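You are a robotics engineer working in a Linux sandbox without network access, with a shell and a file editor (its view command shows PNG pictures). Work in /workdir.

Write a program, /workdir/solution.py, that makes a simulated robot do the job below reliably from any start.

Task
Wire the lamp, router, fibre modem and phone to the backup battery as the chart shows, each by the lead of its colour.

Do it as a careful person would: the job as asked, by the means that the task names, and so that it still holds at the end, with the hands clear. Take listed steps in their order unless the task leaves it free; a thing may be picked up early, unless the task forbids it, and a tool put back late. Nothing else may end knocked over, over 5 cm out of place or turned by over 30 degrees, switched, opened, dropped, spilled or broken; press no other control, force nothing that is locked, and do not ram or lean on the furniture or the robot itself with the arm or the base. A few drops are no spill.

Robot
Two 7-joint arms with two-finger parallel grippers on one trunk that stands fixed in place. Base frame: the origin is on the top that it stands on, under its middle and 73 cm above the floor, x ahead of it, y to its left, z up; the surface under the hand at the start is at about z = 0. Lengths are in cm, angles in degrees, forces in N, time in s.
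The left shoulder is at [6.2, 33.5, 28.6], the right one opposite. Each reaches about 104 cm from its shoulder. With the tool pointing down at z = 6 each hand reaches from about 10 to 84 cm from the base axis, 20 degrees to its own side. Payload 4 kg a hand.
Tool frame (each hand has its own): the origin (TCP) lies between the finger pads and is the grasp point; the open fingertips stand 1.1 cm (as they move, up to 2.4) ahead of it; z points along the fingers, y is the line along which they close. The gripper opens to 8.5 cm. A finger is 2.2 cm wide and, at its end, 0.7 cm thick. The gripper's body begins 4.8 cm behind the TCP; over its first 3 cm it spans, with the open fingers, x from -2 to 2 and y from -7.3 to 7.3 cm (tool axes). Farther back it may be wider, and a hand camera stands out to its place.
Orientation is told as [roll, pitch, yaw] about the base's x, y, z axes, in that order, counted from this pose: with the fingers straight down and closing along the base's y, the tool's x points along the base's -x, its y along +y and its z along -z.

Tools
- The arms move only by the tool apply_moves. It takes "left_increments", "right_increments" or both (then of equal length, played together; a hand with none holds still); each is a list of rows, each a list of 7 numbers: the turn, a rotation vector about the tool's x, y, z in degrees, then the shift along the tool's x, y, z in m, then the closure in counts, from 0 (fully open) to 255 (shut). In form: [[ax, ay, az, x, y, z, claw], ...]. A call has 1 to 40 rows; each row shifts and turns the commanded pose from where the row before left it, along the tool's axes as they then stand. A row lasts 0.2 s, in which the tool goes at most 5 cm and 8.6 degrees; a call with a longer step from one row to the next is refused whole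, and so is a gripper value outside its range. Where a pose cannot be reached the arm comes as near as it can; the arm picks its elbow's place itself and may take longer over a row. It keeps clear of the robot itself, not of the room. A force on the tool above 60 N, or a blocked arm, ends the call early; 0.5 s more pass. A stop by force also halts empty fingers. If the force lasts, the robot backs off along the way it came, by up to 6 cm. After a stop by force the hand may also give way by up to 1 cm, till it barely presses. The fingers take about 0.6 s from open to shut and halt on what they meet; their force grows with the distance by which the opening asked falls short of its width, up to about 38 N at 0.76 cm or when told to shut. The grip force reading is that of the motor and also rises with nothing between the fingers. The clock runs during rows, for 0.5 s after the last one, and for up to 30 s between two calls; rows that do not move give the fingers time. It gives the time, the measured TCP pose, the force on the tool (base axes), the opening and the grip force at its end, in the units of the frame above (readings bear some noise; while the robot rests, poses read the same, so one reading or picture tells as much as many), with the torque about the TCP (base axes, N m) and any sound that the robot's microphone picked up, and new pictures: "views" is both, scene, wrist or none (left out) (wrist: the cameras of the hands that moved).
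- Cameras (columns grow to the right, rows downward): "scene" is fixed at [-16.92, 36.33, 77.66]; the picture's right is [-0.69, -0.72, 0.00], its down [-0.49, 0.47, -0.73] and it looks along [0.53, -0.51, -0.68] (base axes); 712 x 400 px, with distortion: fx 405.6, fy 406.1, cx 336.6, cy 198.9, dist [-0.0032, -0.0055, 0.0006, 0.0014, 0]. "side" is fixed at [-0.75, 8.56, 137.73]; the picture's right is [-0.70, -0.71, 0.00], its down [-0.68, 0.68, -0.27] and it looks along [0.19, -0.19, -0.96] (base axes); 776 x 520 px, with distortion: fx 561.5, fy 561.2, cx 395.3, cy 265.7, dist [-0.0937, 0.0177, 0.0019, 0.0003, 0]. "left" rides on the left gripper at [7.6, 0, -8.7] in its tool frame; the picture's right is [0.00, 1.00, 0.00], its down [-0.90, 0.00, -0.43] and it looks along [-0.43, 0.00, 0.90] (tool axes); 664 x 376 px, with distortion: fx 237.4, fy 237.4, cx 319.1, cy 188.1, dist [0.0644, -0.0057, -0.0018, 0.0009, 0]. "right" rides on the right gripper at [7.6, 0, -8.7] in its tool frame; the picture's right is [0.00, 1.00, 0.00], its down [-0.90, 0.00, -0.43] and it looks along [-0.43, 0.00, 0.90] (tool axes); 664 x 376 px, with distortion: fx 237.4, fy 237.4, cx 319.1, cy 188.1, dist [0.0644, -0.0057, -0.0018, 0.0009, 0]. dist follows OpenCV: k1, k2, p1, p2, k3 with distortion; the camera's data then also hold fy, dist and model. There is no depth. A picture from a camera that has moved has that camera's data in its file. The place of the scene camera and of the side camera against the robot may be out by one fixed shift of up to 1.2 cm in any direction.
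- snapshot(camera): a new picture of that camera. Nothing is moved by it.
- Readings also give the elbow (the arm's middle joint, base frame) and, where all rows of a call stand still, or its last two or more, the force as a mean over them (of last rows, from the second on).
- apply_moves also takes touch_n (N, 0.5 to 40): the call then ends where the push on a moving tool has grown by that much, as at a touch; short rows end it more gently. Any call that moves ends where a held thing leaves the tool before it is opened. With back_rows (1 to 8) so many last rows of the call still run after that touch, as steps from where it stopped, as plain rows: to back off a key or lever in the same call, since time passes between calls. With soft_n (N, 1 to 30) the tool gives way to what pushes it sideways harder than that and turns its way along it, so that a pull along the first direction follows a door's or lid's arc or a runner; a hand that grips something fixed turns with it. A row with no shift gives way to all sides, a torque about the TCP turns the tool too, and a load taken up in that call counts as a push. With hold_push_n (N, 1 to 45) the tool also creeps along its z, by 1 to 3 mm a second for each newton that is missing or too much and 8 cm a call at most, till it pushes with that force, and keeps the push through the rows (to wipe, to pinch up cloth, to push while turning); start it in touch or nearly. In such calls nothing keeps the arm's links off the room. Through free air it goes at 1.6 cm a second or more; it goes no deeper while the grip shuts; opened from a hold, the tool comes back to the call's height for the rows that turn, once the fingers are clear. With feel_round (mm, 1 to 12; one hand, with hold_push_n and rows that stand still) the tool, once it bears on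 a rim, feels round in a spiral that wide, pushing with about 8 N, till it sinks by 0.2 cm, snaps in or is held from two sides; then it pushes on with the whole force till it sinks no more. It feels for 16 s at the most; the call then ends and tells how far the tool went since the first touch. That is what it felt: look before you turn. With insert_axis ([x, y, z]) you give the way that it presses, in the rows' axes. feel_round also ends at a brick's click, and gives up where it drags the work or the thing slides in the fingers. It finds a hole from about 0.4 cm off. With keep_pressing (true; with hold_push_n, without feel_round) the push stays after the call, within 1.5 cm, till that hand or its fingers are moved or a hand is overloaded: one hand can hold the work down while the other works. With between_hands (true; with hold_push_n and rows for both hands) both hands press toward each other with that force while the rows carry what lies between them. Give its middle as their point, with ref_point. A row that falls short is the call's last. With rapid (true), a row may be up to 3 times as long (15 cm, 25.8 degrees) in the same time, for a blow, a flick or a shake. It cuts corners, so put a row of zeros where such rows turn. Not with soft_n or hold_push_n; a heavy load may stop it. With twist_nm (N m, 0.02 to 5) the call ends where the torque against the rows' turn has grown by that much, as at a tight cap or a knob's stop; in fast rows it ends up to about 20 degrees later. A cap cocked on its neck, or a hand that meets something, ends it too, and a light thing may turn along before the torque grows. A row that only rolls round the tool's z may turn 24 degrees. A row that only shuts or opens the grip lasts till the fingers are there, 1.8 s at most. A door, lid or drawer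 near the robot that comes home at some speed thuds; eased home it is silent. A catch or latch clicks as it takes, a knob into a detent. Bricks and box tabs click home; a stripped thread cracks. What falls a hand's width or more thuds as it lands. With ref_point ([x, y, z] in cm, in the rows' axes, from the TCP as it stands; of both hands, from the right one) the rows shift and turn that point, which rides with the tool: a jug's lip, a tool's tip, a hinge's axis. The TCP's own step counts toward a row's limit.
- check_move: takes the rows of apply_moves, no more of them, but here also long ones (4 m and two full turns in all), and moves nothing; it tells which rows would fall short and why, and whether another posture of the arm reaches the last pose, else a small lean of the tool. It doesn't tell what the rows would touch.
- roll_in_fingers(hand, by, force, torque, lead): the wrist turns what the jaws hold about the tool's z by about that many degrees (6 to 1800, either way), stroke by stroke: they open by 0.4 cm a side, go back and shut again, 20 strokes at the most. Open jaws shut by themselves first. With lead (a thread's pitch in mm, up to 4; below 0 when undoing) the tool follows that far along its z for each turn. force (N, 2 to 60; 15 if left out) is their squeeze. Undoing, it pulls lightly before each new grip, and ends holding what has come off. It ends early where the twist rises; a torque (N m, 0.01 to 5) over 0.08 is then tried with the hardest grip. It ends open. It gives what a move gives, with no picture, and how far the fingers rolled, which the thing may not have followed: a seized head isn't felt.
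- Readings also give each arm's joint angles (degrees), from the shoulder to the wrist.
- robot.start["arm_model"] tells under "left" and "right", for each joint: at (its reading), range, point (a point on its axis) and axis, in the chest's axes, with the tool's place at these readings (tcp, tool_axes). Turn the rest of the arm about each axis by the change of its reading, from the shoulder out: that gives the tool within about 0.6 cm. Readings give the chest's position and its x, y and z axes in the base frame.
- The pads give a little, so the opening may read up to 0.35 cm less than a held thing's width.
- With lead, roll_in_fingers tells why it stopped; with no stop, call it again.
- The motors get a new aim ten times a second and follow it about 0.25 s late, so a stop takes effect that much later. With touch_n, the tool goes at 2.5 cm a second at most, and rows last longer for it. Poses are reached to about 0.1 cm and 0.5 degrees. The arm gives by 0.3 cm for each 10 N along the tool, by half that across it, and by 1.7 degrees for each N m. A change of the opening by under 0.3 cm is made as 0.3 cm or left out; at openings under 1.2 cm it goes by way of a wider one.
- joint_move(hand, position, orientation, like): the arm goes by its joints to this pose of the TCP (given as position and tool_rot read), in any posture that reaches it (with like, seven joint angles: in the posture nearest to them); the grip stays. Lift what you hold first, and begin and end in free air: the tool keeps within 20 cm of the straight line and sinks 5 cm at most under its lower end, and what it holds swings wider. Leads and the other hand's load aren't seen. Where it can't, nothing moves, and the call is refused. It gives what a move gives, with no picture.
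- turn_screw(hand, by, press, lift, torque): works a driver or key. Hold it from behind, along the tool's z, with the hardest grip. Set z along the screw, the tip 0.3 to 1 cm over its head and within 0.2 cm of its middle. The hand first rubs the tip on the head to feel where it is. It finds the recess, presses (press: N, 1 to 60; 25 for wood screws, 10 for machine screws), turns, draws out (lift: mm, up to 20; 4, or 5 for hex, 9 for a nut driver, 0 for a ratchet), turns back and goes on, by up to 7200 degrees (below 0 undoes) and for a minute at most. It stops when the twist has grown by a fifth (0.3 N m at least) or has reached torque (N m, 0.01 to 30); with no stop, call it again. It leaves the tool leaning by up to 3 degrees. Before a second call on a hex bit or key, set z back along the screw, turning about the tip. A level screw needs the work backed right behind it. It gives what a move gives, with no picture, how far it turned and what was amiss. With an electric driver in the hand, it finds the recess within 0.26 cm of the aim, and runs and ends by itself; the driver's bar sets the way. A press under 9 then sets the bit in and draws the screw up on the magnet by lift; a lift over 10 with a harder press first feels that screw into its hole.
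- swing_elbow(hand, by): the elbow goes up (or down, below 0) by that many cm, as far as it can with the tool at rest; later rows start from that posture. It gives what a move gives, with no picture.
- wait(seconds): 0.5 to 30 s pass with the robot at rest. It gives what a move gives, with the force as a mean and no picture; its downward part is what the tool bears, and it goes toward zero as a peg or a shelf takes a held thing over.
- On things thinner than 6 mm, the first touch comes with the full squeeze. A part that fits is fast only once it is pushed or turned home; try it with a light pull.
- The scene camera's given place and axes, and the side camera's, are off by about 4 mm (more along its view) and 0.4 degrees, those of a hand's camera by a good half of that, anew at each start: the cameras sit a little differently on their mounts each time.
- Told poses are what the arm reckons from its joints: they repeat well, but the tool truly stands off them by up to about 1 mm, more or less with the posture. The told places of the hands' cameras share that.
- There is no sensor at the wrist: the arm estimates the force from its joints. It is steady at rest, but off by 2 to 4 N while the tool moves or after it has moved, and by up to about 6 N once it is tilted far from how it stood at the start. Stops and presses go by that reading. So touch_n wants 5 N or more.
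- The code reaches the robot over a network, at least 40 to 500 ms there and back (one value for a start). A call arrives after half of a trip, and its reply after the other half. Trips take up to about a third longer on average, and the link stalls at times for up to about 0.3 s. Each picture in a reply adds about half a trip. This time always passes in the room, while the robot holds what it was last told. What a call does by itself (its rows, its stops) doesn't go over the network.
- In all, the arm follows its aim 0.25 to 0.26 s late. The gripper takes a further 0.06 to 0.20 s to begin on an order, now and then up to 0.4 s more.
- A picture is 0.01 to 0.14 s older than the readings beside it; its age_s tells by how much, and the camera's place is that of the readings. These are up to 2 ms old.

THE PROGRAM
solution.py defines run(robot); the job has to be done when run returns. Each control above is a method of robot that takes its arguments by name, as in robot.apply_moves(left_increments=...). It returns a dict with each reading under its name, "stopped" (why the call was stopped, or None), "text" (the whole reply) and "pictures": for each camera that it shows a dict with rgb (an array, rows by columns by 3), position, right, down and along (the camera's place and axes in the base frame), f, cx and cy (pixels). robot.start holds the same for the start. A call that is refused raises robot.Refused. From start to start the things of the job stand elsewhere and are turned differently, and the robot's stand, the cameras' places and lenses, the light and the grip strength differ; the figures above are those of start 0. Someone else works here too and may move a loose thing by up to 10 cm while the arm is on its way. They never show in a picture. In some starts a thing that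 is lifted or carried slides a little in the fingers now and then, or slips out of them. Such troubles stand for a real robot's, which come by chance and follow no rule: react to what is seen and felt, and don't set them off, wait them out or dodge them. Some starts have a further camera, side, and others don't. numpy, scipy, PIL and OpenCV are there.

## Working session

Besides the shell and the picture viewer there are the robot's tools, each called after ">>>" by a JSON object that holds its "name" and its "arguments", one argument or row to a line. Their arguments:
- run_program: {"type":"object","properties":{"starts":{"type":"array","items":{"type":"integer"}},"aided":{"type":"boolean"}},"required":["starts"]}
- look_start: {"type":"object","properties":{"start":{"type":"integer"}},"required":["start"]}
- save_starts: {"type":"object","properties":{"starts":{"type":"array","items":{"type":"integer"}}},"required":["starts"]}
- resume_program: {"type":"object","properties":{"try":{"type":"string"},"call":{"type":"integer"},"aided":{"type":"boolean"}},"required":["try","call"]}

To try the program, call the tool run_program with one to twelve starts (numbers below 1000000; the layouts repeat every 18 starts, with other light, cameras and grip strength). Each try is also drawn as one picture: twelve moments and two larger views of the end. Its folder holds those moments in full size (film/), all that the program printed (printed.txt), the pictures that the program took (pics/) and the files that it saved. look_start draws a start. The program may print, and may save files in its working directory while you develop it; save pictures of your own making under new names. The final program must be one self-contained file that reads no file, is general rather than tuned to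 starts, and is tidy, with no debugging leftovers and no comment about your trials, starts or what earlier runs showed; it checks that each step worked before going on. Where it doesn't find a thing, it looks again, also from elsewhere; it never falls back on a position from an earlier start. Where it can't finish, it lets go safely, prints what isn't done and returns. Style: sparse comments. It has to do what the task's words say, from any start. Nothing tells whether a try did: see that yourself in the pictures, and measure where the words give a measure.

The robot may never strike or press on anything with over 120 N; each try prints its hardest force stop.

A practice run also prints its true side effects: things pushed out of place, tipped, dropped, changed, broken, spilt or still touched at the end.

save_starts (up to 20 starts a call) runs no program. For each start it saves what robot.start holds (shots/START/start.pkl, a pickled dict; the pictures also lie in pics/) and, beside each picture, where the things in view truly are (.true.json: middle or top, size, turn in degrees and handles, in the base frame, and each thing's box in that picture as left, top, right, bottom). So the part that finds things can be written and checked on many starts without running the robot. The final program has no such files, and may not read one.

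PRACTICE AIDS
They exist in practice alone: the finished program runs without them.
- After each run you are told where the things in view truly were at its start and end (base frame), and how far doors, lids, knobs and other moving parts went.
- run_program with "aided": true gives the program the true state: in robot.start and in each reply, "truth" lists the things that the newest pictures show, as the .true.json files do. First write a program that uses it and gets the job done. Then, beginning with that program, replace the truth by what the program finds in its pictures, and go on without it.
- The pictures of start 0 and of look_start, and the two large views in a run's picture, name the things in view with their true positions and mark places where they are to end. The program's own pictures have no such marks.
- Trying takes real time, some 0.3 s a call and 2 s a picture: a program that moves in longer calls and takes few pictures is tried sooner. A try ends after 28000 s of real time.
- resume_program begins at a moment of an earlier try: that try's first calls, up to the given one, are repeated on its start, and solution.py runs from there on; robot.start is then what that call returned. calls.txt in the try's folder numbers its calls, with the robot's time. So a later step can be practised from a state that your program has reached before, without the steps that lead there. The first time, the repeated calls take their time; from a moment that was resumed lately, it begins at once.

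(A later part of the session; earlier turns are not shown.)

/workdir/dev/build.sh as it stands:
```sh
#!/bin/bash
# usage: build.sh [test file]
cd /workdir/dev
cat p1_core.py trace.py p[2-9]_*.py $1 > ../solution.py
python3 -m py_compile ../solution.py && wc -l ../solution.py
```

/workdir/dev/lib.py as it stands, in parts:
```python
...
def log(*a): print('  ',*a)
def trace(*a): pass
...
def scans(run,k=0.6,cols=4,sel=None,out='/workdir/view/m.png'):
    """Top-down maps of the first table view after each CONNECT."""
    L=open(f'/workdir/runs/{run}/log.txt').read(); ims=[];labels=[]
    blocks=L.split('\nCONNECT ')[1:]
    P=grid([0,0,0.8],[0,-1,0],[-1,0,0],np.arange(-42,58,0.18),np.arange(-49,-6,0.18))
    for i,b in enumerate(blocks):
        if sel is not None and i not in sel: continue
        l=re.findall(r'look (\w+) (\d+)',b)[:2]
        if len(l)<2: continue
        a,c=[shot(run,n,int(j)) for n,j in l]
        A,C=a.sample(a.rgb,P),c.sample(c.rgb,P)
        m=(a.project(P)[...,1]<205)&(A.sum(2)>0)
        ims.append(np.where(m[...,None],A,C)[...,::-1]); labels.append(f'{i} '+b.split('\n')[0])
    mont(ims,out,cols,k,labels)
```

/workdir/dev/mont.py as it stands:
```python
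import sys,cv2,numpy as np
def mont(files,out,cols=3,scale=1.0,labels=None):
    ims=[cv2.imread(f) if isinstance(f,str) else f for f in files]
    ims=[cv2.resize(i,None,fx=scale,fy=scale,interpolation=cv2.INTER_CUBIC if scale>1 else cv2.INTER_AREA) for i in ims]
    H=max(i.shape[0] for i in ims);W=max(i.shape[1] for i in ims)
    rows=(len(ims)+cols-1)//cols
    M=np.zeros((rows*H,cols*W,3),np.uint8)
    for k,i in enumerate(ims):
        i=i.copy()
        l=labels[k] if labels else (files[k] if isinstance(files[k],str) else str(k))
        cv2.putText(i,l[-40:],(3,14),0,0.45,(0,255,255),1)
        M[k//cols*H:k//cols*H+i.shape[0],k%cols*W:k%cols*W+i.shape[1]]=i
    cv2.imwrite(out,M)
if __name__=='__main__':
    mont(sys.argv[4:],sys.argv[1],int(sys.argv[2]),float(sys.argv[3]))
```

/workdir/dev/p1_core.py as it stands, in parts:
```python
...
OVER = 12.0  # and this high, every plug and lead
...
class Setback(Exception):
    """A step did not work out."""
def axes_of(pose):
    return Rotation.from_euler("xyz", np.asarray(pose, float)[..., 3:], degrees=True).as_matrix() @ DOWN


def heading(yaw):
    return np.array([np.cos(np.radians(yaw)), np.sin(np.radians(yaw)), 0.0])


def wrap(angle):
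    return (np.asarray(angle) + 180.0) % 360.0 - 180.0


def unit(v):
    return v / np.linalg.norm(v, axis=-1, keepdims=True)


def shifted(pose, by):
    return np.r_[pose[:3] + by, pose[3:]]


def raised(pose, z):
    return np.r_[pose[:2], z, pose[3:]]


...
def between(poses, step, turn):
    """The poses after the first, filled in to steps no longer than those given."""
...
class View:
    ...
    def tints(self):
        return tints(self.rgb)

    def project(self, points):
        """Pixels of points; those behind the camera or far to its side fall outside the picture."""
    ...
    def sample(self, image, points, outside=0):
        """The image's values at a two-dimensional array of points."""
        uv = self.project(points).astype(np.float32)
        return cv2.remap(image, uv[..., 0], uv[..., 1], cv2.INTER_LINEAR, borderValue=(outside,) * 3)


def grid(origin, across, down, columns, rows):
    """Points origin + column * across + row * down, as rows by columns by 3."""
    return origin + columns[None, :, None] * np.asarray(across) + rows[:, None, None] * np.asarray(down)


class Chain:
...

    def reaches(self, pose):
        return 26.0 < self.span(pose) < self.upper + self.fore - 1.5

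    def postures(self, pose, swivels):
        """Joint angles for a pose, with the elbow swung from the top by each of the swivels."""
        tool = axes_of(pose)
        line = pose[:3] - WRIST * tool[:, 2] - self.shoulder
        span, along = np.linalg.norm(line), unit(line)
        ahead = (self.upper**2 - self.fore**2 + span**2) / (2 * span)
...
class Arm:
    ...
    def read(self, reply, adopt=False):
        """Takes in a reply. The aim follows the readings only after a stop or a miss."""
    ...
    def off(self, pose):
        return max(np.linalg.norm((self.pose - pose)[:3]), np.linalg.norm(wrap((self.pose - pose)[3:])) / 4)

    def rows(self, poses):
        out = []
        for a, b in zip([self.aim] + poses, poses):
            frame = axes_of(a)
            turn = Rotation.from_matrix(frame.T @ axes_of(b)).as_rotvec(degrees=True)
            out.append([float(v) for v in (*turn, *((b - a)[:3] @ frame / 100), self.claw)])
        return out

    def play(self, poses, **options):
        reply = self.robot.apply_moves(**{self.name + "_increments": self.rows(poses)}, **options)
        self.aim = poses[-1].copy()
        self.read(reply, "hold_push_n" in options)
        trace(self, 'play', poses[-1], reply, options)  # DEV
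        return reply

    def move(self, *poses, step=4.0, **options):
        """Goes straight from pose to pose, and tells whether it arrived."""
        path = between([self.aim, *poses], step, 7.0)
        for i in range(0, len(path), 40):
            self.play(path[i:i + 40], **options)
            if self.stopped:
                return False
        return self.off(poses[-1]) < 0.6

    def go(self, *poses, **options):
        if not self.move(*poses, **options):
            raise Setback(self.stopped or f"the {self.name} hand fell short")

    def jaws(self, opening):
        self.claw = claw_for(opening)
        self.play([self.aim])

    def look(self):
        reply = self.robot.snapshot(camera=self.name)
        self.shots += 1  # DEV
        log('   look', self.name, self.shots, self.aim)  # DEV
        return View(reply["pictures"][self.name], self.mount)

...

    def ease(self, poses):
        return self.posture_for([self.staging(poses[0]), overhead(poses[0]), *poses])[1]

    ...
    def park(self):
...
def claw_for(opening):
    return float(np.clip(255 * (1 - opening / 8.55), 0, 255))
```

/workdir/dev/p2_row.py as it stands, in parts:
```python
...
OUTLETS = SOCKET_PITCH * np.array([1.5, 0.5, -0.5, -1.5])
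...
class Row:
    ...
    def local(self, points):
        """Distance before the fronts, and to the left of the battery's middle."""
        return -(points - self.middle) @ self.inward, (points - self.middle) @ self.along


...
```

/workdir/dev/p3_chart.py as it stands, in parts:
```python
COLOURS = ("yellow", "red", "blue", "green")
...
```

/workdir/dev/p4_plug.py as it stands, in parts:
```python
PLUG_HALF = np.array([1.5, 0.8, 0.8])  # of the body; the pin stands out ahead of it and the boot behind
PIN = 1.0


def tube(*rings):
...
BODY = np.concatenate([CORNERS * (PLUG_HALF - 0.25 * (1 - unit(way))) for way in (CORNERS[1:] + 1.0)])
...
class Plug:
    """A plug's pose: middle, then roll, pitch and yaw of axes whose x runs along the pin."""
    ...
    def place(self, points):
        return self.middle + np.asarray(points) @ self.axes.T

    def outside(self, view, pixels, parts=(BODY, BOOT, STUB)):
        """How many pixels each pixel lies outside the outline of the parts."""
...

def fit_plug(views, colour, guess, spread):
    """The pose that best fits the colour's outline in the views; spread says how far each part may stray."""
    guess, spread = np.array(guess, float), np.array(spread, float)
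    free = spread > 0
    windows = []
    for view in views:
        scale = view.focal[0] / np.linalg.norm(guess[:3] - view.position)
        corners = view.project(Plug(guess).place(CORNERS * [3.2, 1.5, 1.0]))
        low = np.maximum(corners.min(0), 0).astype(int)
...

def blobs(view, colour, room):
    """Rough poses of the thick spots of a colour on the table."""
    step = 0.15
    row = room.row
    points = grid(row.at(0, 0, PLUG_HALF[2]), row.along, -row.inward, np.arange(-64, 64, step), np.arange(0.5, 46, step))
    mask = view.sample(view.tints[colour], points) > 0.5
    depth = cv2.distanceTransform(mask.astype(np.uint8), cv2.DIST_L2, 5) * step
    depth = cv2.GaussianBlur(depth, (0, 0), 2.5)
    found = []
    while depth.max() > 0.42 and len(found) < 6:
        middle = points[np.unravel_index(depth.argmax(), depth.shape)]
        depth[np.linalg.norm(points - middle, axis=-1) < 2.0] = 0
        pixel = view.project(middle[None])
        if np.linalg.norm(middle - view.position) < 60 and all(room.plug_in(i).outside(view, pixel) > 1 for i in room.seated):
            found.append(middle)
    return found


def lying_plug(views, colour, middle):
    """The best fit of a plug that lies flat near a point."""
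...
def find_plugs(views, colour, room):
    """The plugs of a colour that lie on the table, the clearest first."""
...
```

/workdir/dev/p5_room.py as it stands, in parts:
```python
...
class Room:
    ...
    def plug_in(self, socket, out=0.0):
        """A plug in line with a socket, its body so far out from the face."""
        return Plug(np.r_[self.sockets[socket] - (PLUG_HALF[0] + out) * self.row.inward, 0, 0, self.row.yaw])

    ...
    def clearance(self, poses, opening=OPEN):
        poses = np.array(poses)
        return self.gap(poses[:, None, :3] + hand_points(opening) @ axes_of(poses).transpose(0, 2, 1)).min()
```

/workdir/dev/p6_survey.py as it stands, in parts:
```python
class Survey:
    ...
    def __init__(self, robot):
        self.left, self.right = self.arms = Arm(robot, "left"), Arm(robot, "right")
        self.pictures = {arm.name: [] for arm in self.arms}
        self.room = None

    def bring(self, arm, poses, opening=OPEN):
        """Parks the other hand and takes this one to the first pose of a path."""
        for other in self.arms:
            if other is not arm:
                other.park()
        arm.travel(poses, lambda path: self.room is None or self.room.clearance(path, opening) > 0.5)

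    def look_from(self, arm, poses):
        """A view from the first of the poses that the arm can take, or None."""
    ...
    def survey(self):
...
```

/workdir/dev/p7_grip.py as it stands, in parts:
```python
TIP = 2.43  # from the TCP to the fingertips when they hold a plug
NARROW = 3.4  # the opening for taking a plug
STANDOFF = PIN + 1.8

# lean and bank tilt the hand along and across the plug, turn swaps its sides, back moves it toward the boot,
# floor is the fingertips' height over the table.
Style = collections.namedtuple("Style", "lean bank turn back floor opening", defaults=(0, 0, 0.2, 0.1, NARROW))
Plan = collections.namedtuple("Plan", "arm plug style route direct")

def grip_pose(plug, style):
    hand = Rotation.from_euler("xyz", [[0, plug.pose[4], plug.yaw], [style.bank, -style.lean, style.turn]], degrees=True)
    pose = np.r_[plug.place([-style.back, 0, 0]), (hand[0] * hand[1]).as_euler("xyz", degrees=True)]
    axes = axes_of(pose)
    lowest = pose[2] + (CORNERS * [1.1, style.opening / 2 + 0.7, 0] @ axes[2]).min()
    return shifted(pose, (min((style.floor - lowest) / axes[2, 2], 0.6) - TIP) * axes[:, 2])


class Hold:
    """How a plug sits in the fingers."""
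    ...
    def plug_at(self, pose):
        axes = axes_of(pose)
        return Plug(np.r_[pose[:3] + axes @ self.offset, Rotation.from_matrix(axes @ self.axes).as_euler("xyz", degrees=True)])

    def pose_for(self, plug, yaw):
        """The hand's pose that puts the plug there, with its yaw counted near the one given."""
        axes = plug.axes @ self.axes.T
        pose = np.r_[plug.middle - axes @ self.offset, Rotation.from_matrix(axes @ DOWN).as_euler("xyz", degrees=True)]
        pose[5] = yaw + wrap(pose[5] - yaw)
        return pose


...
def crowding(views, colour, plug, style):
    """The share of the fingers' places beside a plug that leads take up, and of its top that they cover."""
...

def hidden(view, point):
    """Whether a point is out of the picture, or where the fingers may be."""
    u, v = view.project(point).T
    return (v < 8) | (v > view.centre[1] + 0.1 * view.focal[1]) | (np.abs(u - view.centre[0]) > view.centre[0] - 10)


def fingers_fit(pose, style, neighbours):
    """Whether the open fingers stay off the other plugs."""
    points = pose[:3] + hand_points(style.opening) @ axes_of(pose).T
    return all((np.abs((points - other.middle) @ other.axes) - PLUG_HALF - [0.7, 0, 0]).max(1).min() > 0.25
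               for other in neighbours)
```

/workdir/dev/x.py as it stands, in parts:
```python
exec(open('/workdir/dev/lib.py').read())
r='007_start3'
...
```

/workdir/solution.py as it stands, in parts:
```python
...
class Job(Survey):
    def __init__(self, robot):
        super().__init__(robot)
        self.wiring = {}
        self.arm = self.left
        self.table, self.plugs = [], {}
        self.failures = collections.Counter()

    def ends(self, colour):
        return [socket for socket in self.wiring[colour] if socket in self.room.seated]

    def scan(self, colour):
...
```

View /workdir/view/m.png

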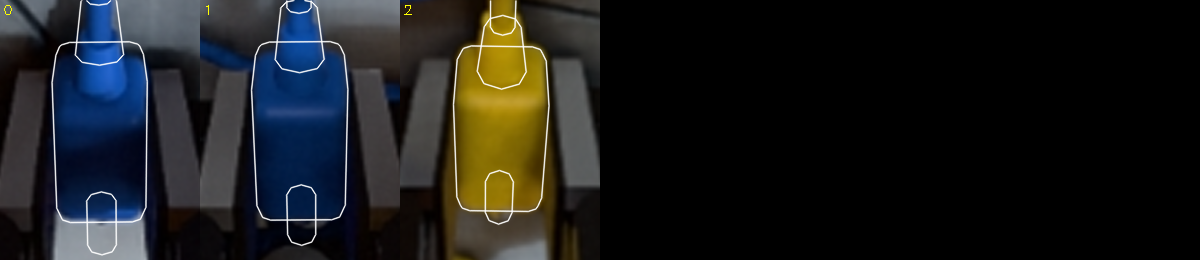

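```bash
cd /workdir; python3 - <<'E'
s=open('dev/p4_plug.py').read()
a=s.index("def fit_plug"); b=s.index("def blobs")
s=s[:a]+'''def window(view, colour, plug, margin):
    """The pixels on and around a plug's body that no other colour hides, their tint, and pixels per cm."""
    scale = view.focal[0] / np.linalg.norm(plug.middle - view.position)
    corners = view.project(plug.place(BODY))
    low = np.maximum(corners.min(0) - margin * scale, 0).astype(int)
    high = np.minimum(corners.max(0) + margin * scale, view.rgb.shape[1::-1]).astype(int)
    v, u = np.mgrid[low[1]:max(high[1], low[1]), low[0]:max(high[0], low[0])].reshape(2, -1)
    pixels = np.c_[u, v].astype(float)
    keep = plug.outside(view, pixels, [BODY]) < margin * scale
    keep &= np.max([tint[v, u] for name, tint in view.tints.items() if name != colour], 0) < 0.5
    return pixels[keep], view.tints[colour][v, u][keep], scale


def fit_plug(views, colour, guess, spread):
    """The pose that best fits the colour's outline in the views; spread says how far each part may stray."""
    guess, spread = np.array(guess, float), np.array(spread, float)
    free = np.flatnonzero(spread)

    def posed(x):
        pose = guess.copy()
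        pose[free] += x[:len(free)] * spread[free]
        return Plug(pose)

    def misfit(x, windows, soft):
        plug = posed(x)
        out = [np.clip(0.5 - (plug.outside(view, pixels) - swell) / max(soft * scale, 2.5), 0, 1) - tint
               for view, (pixels, tint, scale), swell in zip(views, windows, x[len(free):])]
        return np.concatenate([*out, 1.5 * x])

    x = np.zeros(len(free) + len(views))
    for margin, soft in (1.1, 0.7), (0.4, 0.0):
        windows = [window(view, colour, posed(x), margin) for view in views]
        x = least_squares(misfit, x, args=(windows, soft), max_nfev=12, xtol=2e-3, ftol=1e-3).x
    plug, filled, spilt = posed(x), [], []
    for view in views:
        pixels, tint, scale = window(view, colour, plug, 0.8)
        filled += list(tint[plug.outside(view, pixels, [BODY]) < -0.1 * scale])
        spilt += list(tint[plug.outside(view, pixels) > 0.2 * scale])
    return Plug(plug.pose, np.mean(filled or [0.0]), np.mean(spilt or [1.0]))


def hidden(view, points):
    """Whether points are out of the picture, or where the fingers may be."""
    u, v = np.moveaxis(view.project(points), -1, 0)
    return (v < 8) | (v > view.centre[1] + 0.1 * view.focal[1]) | (u < 8) | (u > view.rgb.shape[1] - 8)


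def table_grid(row, z):
    return grid(row.at(0, 0, z), row.along, -row.inward, np.arange(-64, 64, MAP_STEP), np.arange(0.5, 46, MAP_STEP))


'''+s[b:]
s=s.replace("PIN = 1.0\n","PIN = 1.0\nMAP_STEP = 0.15\n")
s=s.replace('''    step = 0.15
    row = room.row
    points = grid(row.at(0, 0, PLUG_HALF[2]), row.along, -row.inward, np.arange(-64, 64, step), np.arange(0.5, 46, step))
''','''    points = table_grid(room.row, PLUG_HALF[2])
''').replace("cv2.DIST_L2, 5) * step","cv2.DIST_L2, 5) * MAP_STEP").replace("Rough poses of the thick","Middles of the thick")
s+='''class LeadMap:
    """The leads from above, each place taken from the view that sees it best."""

    def __init__(self, views, room):
        self.room = room
        self.points = table_grid(room.row, 0.4)
        best = np.argmin([np.linalg.norm(self.points - view.position, axis=-1) + 100 * hidden(view, self.points)
                          for view in views], 0)
        self.masks = {colour: np.choose(best, [view.sample(view.tints[colour], self.points) for view in views]) > 0.4
                      for colour in COLOURS}
        self.any = np.any(list(self.masks.values()), 0)

    def share(self, mask, points):
        before, aside = self.room.row.local(points)
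        start = self.room.row.local(self.points[0, 0])
        cells = np.array([before - start[0], aside - start[1]]) / MAP_STEP
        return ndimage.map_coordinates(mask.view(np.uint8), cells, order=0, cval=1).mean()

    def handles(self, colour):
        """Free stretches of cable near the colour's loose plugs, as poses pointing to the plug, with their distances."""
        mask = self.masks[colour]
        depth = cv2.GaussianBlur(cv2.distanceTransform(mask.view(np.uint8), cv2.DIST_L2, 5), (0, 0), 2.5) * MAP_STEP
        reached = depth > 0.42
        for socket in self.room.seated:
            reached &= np.linalg.norm(self.points - self.room.sockets[socket], axis=-1) > 5.5
        passable = ndimage.binary_dilation(mask, iterations=3)
        distance = np.full(mask.shape, np.inf)
        for steps in range(int(16 / MAP_STEP)):
            distance[reached] = np.minimum(distance[reached], steps * MAP_STEP)
            reached = ndimage.binary_dilation(reached, ndimage.generate_binary_structure(2, 1 + steps % 2)) & passable
        points, distances = self.points[mask], distance[mask]
        sides = [[x, side * y, 0] for x in np.arange(-1.3, 1.4, 0.2) for y in np.arange(0.7, 1.9, 0.15) for side in (-1, 1)]
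        found = []
        for k in np.argsort(distances):
            if not 3.0 < distances[k] < 14 or any(np.linalg.norm(points[k] - other.middle) < 0.9 for other, _ in found):
                continue
            near = (np.linalg.norm(points - points[k], axis=1) < 1.2) & np.isfinite(distances)
            middle = points[near].mean(0)
            way = (distances[near].mean() - distances[near]) @ (points[near] - middle)
            handle = Plug(np.r_[middle, 0, 0, np.degrees(np.arctan2(way[1], way[0]))])
            handle.spilt = self.share(self.any, handle.place(sides))
            found.append((handle, distances[k]))
        return sorted(found, key=lambda entry: entry[1] + 100 * entry[0].spilt)


'''
open('dev/p4_plug.py','w').write(s)

s=open('dev/p7_grip.py').read()
a=s.index("def hidden"); b=s.index("def fingers_fit"); s=s[:a]+s[b:]
s=s.replace('"arm plug style route direct")','"kind arm plug style route")')
s=s.replace("NARROW = 3.4  # the opening for taking a plug\n","").replace("0.1, NARROW))","0.1, 3.4))")
open('dev/p7_grip.py','w').write(s)

s=open('dev/p1_core.py').read()
old=s[s.index("    def play(self"):s.index("    def move(self")]
s=s.replace(old,'''    def play(self, poses, **options):
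        reply = self.robot.apply_moves(**{self.name + "_increments": self.rows(poses)}, **options)
        start, self.aim = self.aim, poses[-1].copy()
        self.read(reply, "hold_push_n" in options)
        if "touch_n" in options and "row's line" in (self.stopped or ""):
            way = poses[-1] - start
            self.aim = start + way * ((self.pose - start)[:3] @ way[:3]) / (way[:3] @ way[:3])
        trace(self, 'play', poses[-1], reply, options)  # DEV
        return reply

''')
s=s.replace('''    def ease(self, poses):
        return self.posture_for''','''    def reaches(self, pose):
        """Whether the pose is within reach and leaves room for the other hand at its rest."""
        return self.chain.reaches(pose) and self.side * pose[1] > -38 + 17 * (self.side < 0)

    def ease(self, poses):
        if not all(self.reaches(pose) for pose in poses):
            return -1.0
        return self.posture_for''')
open('dev/p1_core.py','w').write(s)
E
cat > dev/p8_job.py <<'E'
class Planner(Survey):
    """Looks over the leads and works out how to take the next plug."""

    def __init__(self, robot):
        super().__init__(robot)
        self.wiring = {}
        self.table, self.plugs, self.map = [], {}, None

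    def ends(self, colour):
        return [socket for socket in self.wiring[colour] if socket in self.room.seated]

    def look_over(self, arm, aside):
        row = self.room.row
        arm.claw = 0
        for before, z, lean in (13, 28, -14), (10, 26, 2):
            view = self.look_from(arm, (row.pose(before, aside, z, lean, arm.side * yaw) for yaw in (0, 20, -20, 40, -40)))
            if view is not None:
                self.table.append(view)
        if not self.table:
            raise Setback("the table could not be looked over")
        self.plugs = {colour: find_plugs(self.table, colour, self.room)[:2 - len(self.ends(colour))] for colour in COLOURS}
        self.map = LeadMap(self.table, self.room)
        log('plugs', self.plugs)  # DEV

    def search(self, colour):
        """Looks from the sides as well while a loose plug of the colour is missing."""
        for arm in self.arm, self.other(self.arm):
            if len(self.plugs[colour]) + len(self.ends(colour)) < 2:
                self.look_over(arm, 26 * arm.side)

    def routes(self, colour, start, end):
        """Ways to carry a plug between two poses that keep clear of the row and within the lead's length."""
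        row = self.room.row
        far = np.linalg.norm((end - start)[:3]) > 28
        anchors = [self.room.plug_in(socket).middle for socket in self.ends(colour)]
        for height, retreat in itertools.product((13, 19, 24), (0, 4)):
            lifted, above = [raised(shifted(pose, -row.inward * np.clip(10 - row.local(pose[:3])[0], 0, most)), height)
                             for pose, most in ((start, 2 + retreat), (end, 2 + retreat))]
            middle = raised(shifted((lifted + above) / 2, -row.inward * retreat), max(height, 24 * far))
            route = [raised(start, start[2] + 4), lifted, middle, above, end]
            if (all(np.linalg.norm(pose[:3] - anchor) < 48.5 for pose in route for anchor in anchors)
                    and self.room.clearance(between(route[:-1], 2.0, 10.0), 1.6) > 0.4):
                yield route

    def carrier(self, colour, plug, style, goal):
        """The arm and the route that take a plug to a goal most easily, or None."""
        pose = grip_pose(plug, style)
        end = Hold(pose, plug).pose_for(goal, pose[5])
        best = (0.15, None)
        for arm in self.arm, self.other(self.arm):
            if arm.reaches(pose) and arm.reaches(end):
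                for route in self.routes(colour, pose, end):
                    ease = arm.ease([pose, *route])
                    if ease > 0.5:
                        return arm, route
                    if ease > best[0]:
                        best = (ease, (arm, route))
        return best[1]

    def fits(self, plug, style):
        """Whether the hand has room for this grip."""
        pose = grip_pose(plug, style)
        others = [other for plugs in self.plugs.values() for other in plugs
                  if np.linalg.norm(other.middle - plug.middle) > 1.2]
        return (fingers_fit(pose, style, others)
                and self.room.clearance([pose, raised(pose, pose[2] + 4)], style.opening) > 0.25)

    def free_spots(self, plug, ahead):
        """Bare places near the middle of the table to lay down a plug that lies so far ahead of the grip."""
        row, spots = self.room.row, []
        patch = grid(np.zeros(3), [1, 0, 0], [0, 1, 0], np.arange(ahead - 3.5, ahead + 3.6, 0.25), np.arange(-3.5, 3.6, 0.25))
        for before, aside, share in itertools.product(range(9, 24, 2), range(-24, 25, 3), (0, 0.5, 1)):
            spot = Plug(np.r_[row.at(before, aside, plug.middle[2]), 0, 0, plug.yaw + share * wrap(row.yaw - plug.yaw)])
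            move, lands = np.linalg.norm(spot.middle - plug.middle), row.local(spot.place([ahead, 0, 0]))
            if move > 5 and 8 < lands[0] < 24:
                clutter = self.map.share(self.map.any, spot.place(patch))
                spots.append((200 * clutter + 0.4 * move + 0.3 * abs(lands[1]) + 3 * share, spot))
        return [spot for _, spot in sorted(spots, key=lambda entry: entry[0])[:8]]

    def plan_direct(self, colour, socket):
        plugs = sorted(self.plugs[colour], key=lambda plug: self.room.row.local(plug.middle)[0])
        for floor, plug, lean, opening in itertools.product((LOW, ABOVE_CABLES), plugs, (11, 8), (3.4, 2.6)):
            style = Style(lean, floor=floor, opening=opening)
            if uncrowded(self.table, colour, plug, style) and self.fits(plug, style):
                if way := self.carrier(colour, plug, style, self.room.plug_in(socket, STANDOFF)):
                    return Plan("direct", way[0], plug, style, way[1])

    def plan_shift(self, kind, colour, plug, ahead, styles):
        spots = None
        for style in styles:
            if self.fits(plug, style) and any(arm.ease([grip_pose(plug, style)]) > 0.3 for arm in self.arms):
                spots = spots or self.free_spots(plug, ahead)
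                for spot in spots:
                    if way := self.carrier(colour, plug, style, spot):
                        return Plan(kind, way[0], plug, style, way[1])

    def plan_move(self, colour, _):
        for plug, floor in itertools.product(self.plugs[colour], (LOW, ABOVE_CABLES)):
            if uncrowded(self.table, colour, plug, Style(0, floor=floor, opening=2.6)):
                styles = (Style(*tilt, floor=floor, opening=2.6) for tilt in TILTS)
                if plan := self.plan_shift("move", colour, plug, 0, styles):
                    return plan

    def plan_tug(self, colour, _):
        for handle, distance in self.map.handles(colour)[:8]:
            styles = (Style(*tilt, back=0, floor=0, opening=2.0) for tilt in TILTS if abs(tilt[1]) < 20)
            if plan := self.plan_shift("tug", colour, handle, min(distance + 1, 7), styles):
                return plan

    def plan(self, colour, socket, failures):
        """Straight to the socket if possible; else the plug is first moved, or tugged free by its cable."""
        ways = [self.plan_direct, self.plan_move, self.plan_tug]
        first = (0, 0, 1, 2)[failures % 4]
        for way in ways[first:] + ways[:first]:
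            if plan := way(colour, socket):
                return plan
        raise Setback(f"no {colour} plug can be taken hold of")


class Job(Planner):
    def near(self, pose, away=0.0):
        """A pose drawn back along the fingers, with its yaw counted as the hand's is."""
        pose = shifted(pose, -away * axes_of(pose)[:, 2])
        pose[5] = self.arm.aim[5] + wrap(pose[5] - self.arm.aim[5])
        return pose

    def side_view(self, pose):
        """A view from beside the hand's place, which shows a plug's height and tilt."""
        arm = self.arm
        for reach, z in (10, 9), (-10, 9), (7, 13), (-7, 13):
            aside = raised(shifted(pose, reach * heading(pose[5] + 90)), z)
            path = between([arm.aim, aside], 2.0, 10.0)
            if (arm.reaches(aside) and self.room.clearance(path, arm.width) > 0.8
                    and arm.chain.ease(arm.joints[None], [arm.aim, aside])[0] > 0.3):
                back = arm.aim
                arm.go(aside)
                view = arm.look()
                arm.go(back)
                return [view]
        return []

    def locate(self, colour, plan):
        """The plug's pose from close by, with the hand ending just over it."""
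        arm, views = self.arm, [self.arm.look()]
        plug = lying_plug(views, colour, plan.plug.middle)
        log('high', plug, np.round(crowding(views, colour, plug, plan.style), 2))  # DEV
        if (plug.filled - plug.spilt < 0.45 or np.linalg.norm(plug.middle - plan.plug.middle) > 1.2
                or abs(wrap(plug.yaw - plan.plug.yaw)) > 25):
            raise Setback(f"the {colour} plug is not where it was")
        side = self.side_view(arm.aim)
        arm.go(self.near(grip_pose(plug, plan.style), 3.0))
        views += side + [arm.look()]
        free = fit_plug(views, colour, plug.pose, [0.5, 0.5, 0.5, 10, 10 * len(side), 10])
        plug = fit_plug(views, colour, plug.pose, [0.5, 0.5, 0, 0, 0, 10])
        log('low', plug, 'free', free)  # DEV
        if free.filled - free.spilt < 0.45:
            raise Setback(f"the {colour} plug has moved")
        return Plug(free.pose * [1, 1, 1, 0, 1, 1]) if free.middle[2] > 0.95 or abs(free.pose[4]) > 6 else plug

    def locate_cable(self, colour, plan):
        view = self.arm.look()
        offsets = np.arange(-0.9, 0.91, 0.05)
        tint = view.sample(view.tints[colour], grid(plan.plug.middle, *plan.plug.axes.T[:2], np.arange(-1, 1.1, 0.1), offsets))
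        profile = ndimage.gaussian_filter1d(tint.mean(1), 3)
        if profile.max() < 0.3:
            raise Setback(f"the {colour} lead is not where it was")
        return Plug(shifted(plan.plug.pose, offsets[profile.argmax()] * plan.plug.axes[:, 1]))

    def pick(self, colour, plan):
        """Takes the plug or its cable, and returns how it sits in the fingers."""
        arm, style = plan.arm, plan.style
        pose = grip_pose(plan.plug, style)
        arm.claw = claw_for(style.opening)
        self.bring(arm, [raised(pose, 13), pose, *plan.route], style.opening)
        plug = self.locate_cable(colour, plan) if plan.kind == "tug" else self.locate(colour, plan)
        pose = self.near(grip_pose(plug, style))
        arm.go(self.near(pose, 2.2))
        arm.move(pose, step=0.4, touch_n=8)
        if arm.off(pose) > 0.3:
            raise Setback(f"a finger met something beside the {colour} plug")
        arm.jaws(0)
        least, most = {"direct": (1.35, 1.8), "move": (1.0, 2.4), "tug": (0.1, 2.0)}[plan.kind]
        if not least < arm.width < most:
            raise Setback(f"the fingers did not close on the {colour} plug alone")
        return Hold(pose, plug)

    def in_hand(self, colour, hold):
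        """How far the plug shows from where it should sit: sideways, and across the camera's line of sight."""
        guess, view = hold.plug_at(self.arm.pose), self.arm.look()
        fit = fit_plug([view], colour, guess.pose, [0.3, 0.3, 0.3, 0, 0, 0])
        sideways = axes_of(self.arm.pose)[:, 1]
        across = np.cross(unit(guess.middle - view.position), sideways)
        log('inhand', (fit.middle - guess.middle) @ np.c_[sideways, across, np.cross(sideways, across)], fit)  # DEV
        return (fit.middle - guess.middle) @ np.c_[sideways, across]

    def let_go(self):
        self.arm.jaws(2.8)
        self.arm.move(self.near(self.arm.aim, 4.0))

    def set_down(self):
        """Lays down what the hand holds, well before the row."""
        arm, row = self.arm, self.room.row
        pose = shifted(arm.aim, -row.inward * max(8.5 - row.local(arm.aim[:3])[0], 0))
        while not arm.chain.reaches(raised(pose, 3)) and pose[4] < 10:
            pose[4] += 4
        arm.move(pose, raised(pose, 5.5))
        arm.move(raised(pose, TIP + 0.25), step=0.4, touch_n=7)
        self.let_go()

    def insert(self, colour, socket, hold):
        arm, room, inward = self.arm, self.room, self.room.row.inward
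        miss = np.zeros(3)

        def at(out):
            return shifted(hold.pose_for(room.plug_in(socket, out), arm.aim[5]), miss)

        def offset():
            return hold.plug_at(arm.pose).middle - room.plug_in(socket).middle

        arm.go(at(STANDOFF))
        sideways, slide = self.in_hand(colour, hold)
        if abs(slide) > 0.35:
            raise Setback(f"the {colour} plug slid in the fingers")
        hold.offset[1] = np.clip(sideways, -0.25, 0.25)
        arm.go(at(PIN + 0.4))
        miss -= 0.6 * (offset() - inward * (offset() @ inward))
        arm.move(at(PIN + 0.3))
        arm.move(at(-0.1), step=0.2, touch_n=6)
        log('touch', offset())  # DEV
        if offset() @ inward < -0.75:
            arm.play([arm.aim] * 2, hold_push_n=10, feel_round=5, insert_axis=(inward @ axes_of(arm.aim)).tolist())
            tip = hold.plug_at(arm.pose).place([PLUG_HALF[0] + PIN / 2, 0, 0]) - room.sockets[socket]
            log('felt', offset(), tip)  # DEV
            if offset() @ inward < -0.75:
                arm.move(at(STANDOFF))
                raise Setback(f"the {colour} plug missed its socket")
            miss = tip - inward * (tip @ inward)
            arm.move(at(-offset() @ inward))
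        for force in 28, 44:
            arm.move(shifted(arm.aim, (0.6 + force / 12) * inward), step=0.25, touch_n=force)
            log('pushed', force, offset())  # DEV
            if offset() @ inward > -0.15:
                break
        self.let_go()
        if not self.is_home(colour, socket, arm.look()):
            raise Setback(f"the {colour} plug did not stay in its socket")
        room.seated.add(socket)

    def is_home(self, colour, socket, view):
        home = self.room.plug_in(socket)
        fit = fit_plug([view], colour, home.pose, [0.5, 0.3, 0, 0, 0, 0])
        log('seated', fit.middle - home.middle, fit)  # DEV
        return fit.filled > 0.7 and np.linalg.norm(fit.middle - home.middle) < 0.25

    def carry_out(self, colour, socket, plan):
        hold = self.pick(colour, plan)
        turn = np.r_[np.zeros(5), 360 * np.round((plan.arm.aim[5] - plan.route[0][5]) / 360)]
        route = [pose + turn for pose in plan.route]
        if plan.kind == "direct":  # DEV
            self.in_hand(colour, hold)  # DEV
        plan.arm.go(*route[:-1])
        if plan.kind == "direct":
            self.insert(colour, socket, hold)
        else:
            plan.arm.go(raised(route[-1], route[-1][2] + 3))
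            plan.arm.move(raised(route[-1], route[-1][2] + 0.1), step=0.4, touch_n=7)
            self.let_go()

    def recover(self):
        arm = self.arm
        if arm.claw == 255 and arm.width > 0.1:
            self.set_down()
        elif arm.aim[2] < OVER:
            self.let_go()

    def next_step(self, failures):
        """The battery's ends come first, beginning with the plugs nearest the row; then the shortest ways."""
        def rank(step):
            colour, socket = step
            middles = [plug.middle for plug in self.plugs[colour]]
            if socket < len(OUTLETS):
                return failures[colour] // 4, 0, min((self.room.row.local(middle)[0] for middle in middles), default=99)
            return failures[colour] // 4, 1, min((np.linalg.norm(middle - self.room.sockets[socket]) for middle in middles), default=99)

        return min(self.missing(), key=rank)

    def missing(self):
        return [(colour, socket) for colour, sockets in self.wiring.items() for socket in sockets
                if socket not in self.room.seated]

    def work(self):
        self.wiring = self.survey()
        failures = collections.Counter()
        for _ in range(20):
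            if not self.missing():
                return
            colour = None
            try:
                log('ROUND')  # DEV
                self.table = []
                self.look_over(self.arm, 4 * self.arm.side)
                colour, socket = self.next_step(failures)
                log('CONNECT', colour, socket)  # DEV
                self.search(colour)
                t0 = time.process_time()  # DEV
                plan = self.plan(colour, socket, failures[colour])
                log('plan', plan.kind, plan.arm.name, plan.plug, tuple(plan.style), f'{time.process_time() - t0:.1f}s')  # DEV
                self.carry_out(colour, socket, plan)
                failures[colour] = 0
            except Setback as setback:
                log('SETBACK', setback)  # DEV
                failures[colour] += 1
                self.recover()


def run(robot):
    job = Job(robot)
    try:
        job.work()
    except Setback as setback:
        print("Not done:", setback)
    for arm in job.arms:
        arm.park()
    print(sorted(job.room.seated))
E
python3 - <<'E'
s=open('/workdir/dev/p7_grip.py').read()
s=s.replace("STANDOFF = PIN + 1.8\n","STANDOFF = PIN + 1.8\nLOW, ABOVE_CABLES = 0.1, 0.55\n")
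s=s.replace("defaults=(0, 0, 0.2, 0.1, 3.4))\n","defaults=(0, 0, 0.2, LOW, 3.4))\nTILTS = [(lean, bank, turn) for bank in (0, 14, -14, 24, -24) for lean in (0, -15, 15, 30) for turn in (0, 180)]\n")
s=s.replace('''def fingers_fit''','''def uncrowded(views, colour, plug, style):
    beside, above = crowding(views, colour, plug, style)
    return above < 0.06 and (beside < 0.03 or style.floor > LOW) and plug.spilt < 0.3


def fingers_fit''')
open('/workdir/dev/p7_grip.py','w').write(s)
s=open('/workdir/dev/p6_survey.py').read()
s=s.replace('''        self.room = None

''','''        self.arm = self.left
        self.room = None

    def other(self, arm):
        return self.left if arm is self.right else self.right

''',1).replace('''        for other in self.arms:
            if other is not arm:
                other.park()
''','''        self.other(arm).park()
        self.arm = arm
''')
open('/workdir/dev/p6_survey.py','w').write(s)
s=open('/workdir/dev/lib.py').read()
s=s.replace("blocks=L.split('\\nCONNECT ')[1:]","blocks=L.split('\\nROUND')[1:]").replace("labels.append(f'{i} '+b.split('\\n')[0])","labels.append(f'{i} '+' '.join(re.findall(r'CONNECT (.*)',b)+re.findall(r'\\nplan (\\w+ \\w)',b)))")
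open('/workdir/dev/lib.py','w').write(s)
E
cat > dev/rep.py <<'E'
import sys,re,glob
# compact report of runs: rep.py 008 [starts]
for f in sorted(glob.glob(f'/workdir/runs/{sys.argv[1]}_start*/log.txt'),key=lambda f:int(re.search(r'start(\d+)',f)[1])):
    s=re.search(r'start(\d+)',f)[1]
    if len(sys.argv)>2 and s not in sys.argv[2:]: continue
    L=open(f).read(); print('== start',s,re.findall(r'SURVEY.*',L))
    for i,b in enumerate(L.split('\nROUND')[1:]):
        g=lambda p:re.findall(p,b)
        n=lambda x,k=2:','.join(f'{float(v):.{k}f}' for v in re.findall(r'-?\d+\.?\d*(?:e-?\d+)?',x))
        o=[f'{i}',*[c[0][0]+c[1] for c in g(r'CONNECT (\w+) (\d)')]]
        for k,a,p,st,t in g(r'\nplan (\w+) (\w)\w+ Plug\(\[(.*?)\].*?\) \((.*?)\) (\S+)'):
            p=eval(p); o+=[k,a.upper(),f'({p[0]:.0f},{p[1]:.0f},{p[5]:.0f})',st.replace(' ','').replace('0,0,0.2,','')]+[t]*(float(t[:-1])>5)
        for p in g(r'free Plug\(\[(.*?)\]'): p=eval(p); o+=[f'z{p[2]:.2f} r{p[3]:.0f} p{p[4]:.0f}']
        o+=['ih'+n(x) for x in g(r'inhand \[(.*?)\]')]+['T'+n(x) for x in g(r'\ntouch \[(.*?)\]')]+['FELT'+n(x) for x in g(r'felt (.*)')]
        o+=[f'P{a}:'+n(x).split(',')[0] for a,x in g(r'pushed (\d+) \[(.*?)\]')]+['S'+n(x).split(',')[0]+'f'+f for x,f in g(r'\nseated \[(.*?)\].* f(\S+)')]
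        o+=['!! '+x[:90] for x in g(r'SETBACK (.*)')]+g(r'NOTE (.*)')
        print(' '.join(o))
E
dev/build.sh
```

```text
1291 ../solution.py
```

>>> {"name": "run_program", "arguments": {
  "starts": [3,0]
}}

```text
start 3: the program ran to its end; ended at 827 s after 481 calls; force stops 0; side effects: none; picture: runs/008_start3/film.png
truly, at the start (base frame, cm): yellow lead middle [33.0, -29.0, 0.3]; yellow plug middle [36.6, -12.6, 0.8], turned 159.0 degrees; yellow plug middle [41.4, -14.6, 0.8], turned 65.0 degrees; red lead middle [22.7, 27.1, 0.3]; red plug middle [26.0, 10.7, 0.8], turned 112.0 degrees; red plug middle [30.9, 12.5, 0.8], turned 109.0 degrees; blue lead middle [36.6, 12.6, 0.3]; blue plug middle [28.3, -0.8, 0.8], turned 60.0 degrees; blue plug middle [32.4, -4.0, 0.8], turned 63.0 degrees; green lead middle [27.0, -40.6, 0.4]; green plug middle [20.9, -24.6, 0.8], turned 94.0 degrees; green plug middle [25.6, -24.5, 0.8], turned -78.0 degrees
truly, at the end (base frame, cm): yellow lead middle [32.1, -23.7, 0.6]; yellow plug middle [45.0, -15.0, 3.5], turned 33.0 degrees; yellow plug middle [42.9, -13.9, 0.8], turned -165.0 degrees; red lead middle [29.2, 3.6, 1.2]; red plug middle [45.0, -5.0, 3.5], turned 170.0 degrees; red plug middle [45.0, 14.0, 3.5], turned 124.0 degrees; blue lead middle [36.2, 12.0, 0.7]; blue plug middle [28.3, -0.8, 0.8], turned -41.0 degrees; blue plug middle [45.0, 0.0, 3.5], turned 128.0 degrees; green lead middle [33.8, -26.8, 1.5]; green plug middle [44.9, -43.5, 3.5], turned 157.0 degrees; green plug middle [45.0, -10.0, 3.5], turned 90.0 degrees
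[0, 1, 2, 3, 5, 7]

start 0: the program ran to its end; ended at 729 s after 428 calls; force stops 1, the hardest at 95 N; side effects: none; picture: runs/008_start0/film.png
truly, at the start (base frame, cm): yellow lead middle [24.5, -41.9, 0.4]; yellow plug middle [30.6, -25.7, 0.8], turned -118.0 degrees; yellow plug middle [34.7, -29.6, 0.8], turned -106.0 degrees; red lead middle [29.3, 6.4, 0.3]; red plug middle [27.3, -10.1, 0.8], turned 94.0 degrees; red plug middle [32.5, -10.0, 0.8], turned 84.0 degrees; blue lead middle [35.7, 12.7, 0.3]; blue plug middle [31.0, -2.9, 0.8], turned -147.0 degrees; blue plug middle [36.1, -3.9, 0.8], turned 68.0 degrees; green lead middle [24.2, -33.9, 0.3]; green plug middle [14.6, -20.1, 0.8], turned 146.0 degrees; green plug middle [19.3, -18.0, 0.8], turned 171.0 degrees
truly, at the end (base frame, cm): yellow lead middle [26.5, -27.3, 0.8]; yellow plug middle [32.9, -19.9, 2.4], turned 86.0 degrees; yellow plug middle [39.8, -20.0, 3.3], turned -3.0 degrees; red lead middle [26.2, 0.9, 1.2]; red plug middle [40.0, 9.0, 3.5], turned 174.0 degrees; red plug middle [40.0, -10.0, 3.5], turned -151.0 degrees; blue lead middle [28.0, -19.1, 1.4]; blue plug middle [40.0, -5.0, 3.5], turned -159.0 degrees; blue plug middle [39.9, -33.5, 3.5], turned -175.0 degrees; green lead middle [28.7, -31.6, 1.5]; green plug middle [40.0, -48.5, 3.5], turned 18.0 degrees; green plug middle [39.9, -15.0, 3.5], turned 21.0 degrees
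[0, 1, 2, 5, 6, 7]
```

```bash
cd /workdir; python3 dev/rep.py 008; python3 -c "
exec(open('/workdir/dev/lib.py').read())
scans('008_start3',0.62,4,range(16))"
```

```text
== start 0 []
0 b0 direct R (31,-3,-100) 11,0.55,3.4 z0.79 r-2 p1 ih-0.06,0.07,0.15 ih-0.01,-0.07,-0.20 T-0.60,0.01,-0.04 P28:0.00 S0.02f1.00
1 y3 direct R (35,-30,73) 8,0.1,3.4 z0.81 r2 p0 ih-0.01,0.01,0.30 ih-0.06,-0.03,0.20 T-0.61,-0.02,-0.00 P28:0.09 S0.35f0.97 !! the yellow plug did not stay in its socket
2 y3 direct L (31,-23,25) 11,0.55,3.4 !! the yellow plug is not where it was
3 y3 move L (31,-23,24) 0,0.55,2.6 !! the yellow plug is not where it was
4 y3 tug L (36,-21,8) 0,0,0,0,0,2.0 !! the yellow lead is not where it was
5 r1 direct R (33,-10,-89) 11,0.1,3.4 z0.78 r-0 p3 ih-0.07,0.01,0.13 ih-0.01,0.04,0.13 T-0.70,0.02,-0.05 P28:0.07 S0.02f1.00
6 g2 direct L (19,-18,116) 11,0.1,3.4 z0.73 r2 p1 ih-0.04,0.10,0.28 ih-0.00,0.04,0.10 T-0.64,0.03,-0.10 P28:-0.01 S0.08f1.00
7 r5 direct L (27,-11,-56) 11,0.1,3.4 z0.72 r-2 p2 ih0.01,0.08,0.15 ih-0.02,0.15,0.08 T-0.76,0.02,-0.09 FELT-0.59,0.02,-0.01,-0.09,-0.01,-0.09 P28:-0.01 S0.02f1.00
8 b6 move L (36,-4,166) 30,-14,180,0.2,0.55,2.6 !! the blue plug is not where it was
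9 b6 move L (36,-4,165) 30,-14,180,0.2,0.55,2.6 !! the blue plug is not where it was
10 b6 move R (36,-4,-102) 30,24,0,0.2,0.55,2.6 !! the blue plug is not where it was
11 b6 tug R (37,1,-96) 0,14,0,0,0,2.0
12 b6 direct R (28,-12,-97) 8,0.1,3.4 z1.04 r-0 p12 ih-0.08,0.01,-0.02 ih0.02,-0.10,0.10 T-0.55,0.04,-0.14 P28:0.10 S-0.01f0.99
13 g7 move L (14,-20,101) 0,0.1,2.6 z0.74 r2 p-1
14 g7 move L (19,-9,101) 0,0.1,2.6 z0.86 r1 p2
15 g7 direct R (24,-9,90) 11,0.1,3.4 z0.86 r1 p4 ih-0.00,0.05,0.27 ih-0.04,-0.04,0.12 T-0.57,-0.03,-0.07 P28:0.17 S0.05f1.00
16 y3 tug R (36,-21,13) 0,0,0,0,0,2.0 !! stopped in row 4 (right hand): the force on the tool passed its limit at 95 N (the reading
17 y3 move L (34,-14,67) 30,0.55,2.6 z0.79 r4 p-0 !! a finger met something beside the yellow plug
18 y3 move R (35,-14,64) 15,14,180,0.2,0.55,2.6 z0.77 r4 p1
19 y3 direct L (27,-10,99) 11,0.1,3.4 z0.86 r2 p7 ih0.02,0.02,0.03 !! the left hand fell short
== start 3 []
0 y3 direct L (37,-13,69) 11,0.1,3.4 z0.86 r0 p3 ih0.15,0.05,0.27 ih0.27,-0.39,-1.39 !! the yellow plug slid in the fingers
1 y3 move L (39,-13,32) 30,0.1,2.6 z0.83 r0 p0
2 y3 direct L (38,-7,47) 11,0.1,3.4 z0.77 r0 p3 ih0.17,-0.03,0.22 ih0.24,-0.42,-1.48 !! the yellow plug slid in the fingers
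3 y3 move L (39,-13,-170) -15,14,0,0.2,0.1,2.6 !! the yellow plug is not where it was
4 y3 move L (39,-13,-166) 30,0,180,0.2,0.1,2.6 z0.89 r-7 p16
5 y3 direct L (38,-6,33) 11,0.1,3.4 z0.75 r-1 p2 ih0.15,0.02,0.27 ih0.19,-0.17,-0.96 T-0.89,0.06,-0.01 FELT-0.48,0.18,0.10,0.01,0.10,0.00 P28:0.08 S0.06f1.00
6 b0 direct R (32,-4,-129) 11,0.1,3.4 z0.79 r-1 p2 ih0.07,0.01,0.20 ih0.03,-0.05,0.11 T-0.57,0.04,-0.05 P28:0.08 S0.06f0.98
7 r1 direct R (26,11,-68) 11,0.1,3.4 z0.78 r-1 p2 ih0.03,0.01,0.09 ih-0.01,0.02,0.10 T-0.69,0.02,-0.03 P28:0.02 S-0.03f0.99
8 g2 tug L (24,-29,108) 0,0,0,0,0,2.0
9 g2 direct L (23,-14,109) 11,0.1,3.4 z0.79 r2 p1 ih0.13,0.02,0.28 ih0.15,-0.12,0.05 T-0.78,0.01,0.03 FELT-0.33,0.17,0.12,0.17,0.08,0.04 P28:0.20 S0.05f1.00
10 r5 direct L (31,12,-26) 11,0.55,3.4 z0.77 r-0 p1 ih0.13,0.01,0.11 ih0.14,0.06,0.06 T-0.45,0.03,-0.05 P28:0.07 S0.06f1.00
11 g7 move L (20,-25,90) 0,0.1,2.6 z0.79 r1 p-1
12 b6 direct R (28,-1,-128) 11,0.1,3.4 z0.79 r-2 p2 !! a finger met something beside the blue plug
13 b6 direct R (28,-1,-129) 11,0.1,3.4 z0.80 r-4 p2 !! a finger met something beside the blue plug
14 b6 move R (28,-1,-129) 0,0.1,2.6 z0.75 r-3 p-0 !! a finger met something beside the blue plug
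15 b6 tug R (31,3,-123) 0,0,0,0,0,2.0 !! a finger met something beside the blue plug
16 g7 move L (23,-17,90) 0,0.1,2.6 z0.81 r5 p-1
17 g7 move L (23,-10,90) 0,0.1,2.6 z0.83 r1 p1
18 g7 direct R (29,-10,73) 11,0.1,3.4 z0.80 r5 p1 ih0.04,-0.02,0.16 ih-0.05,-0.01,0.23 T-0.97,0.13,0.05 FELT-0.53,0.13,0.12,-0.03,0.13,0.08 P28:-0.08 S-0.09f1.00
19 y4 !! no yellow plug can be taken hold of
```

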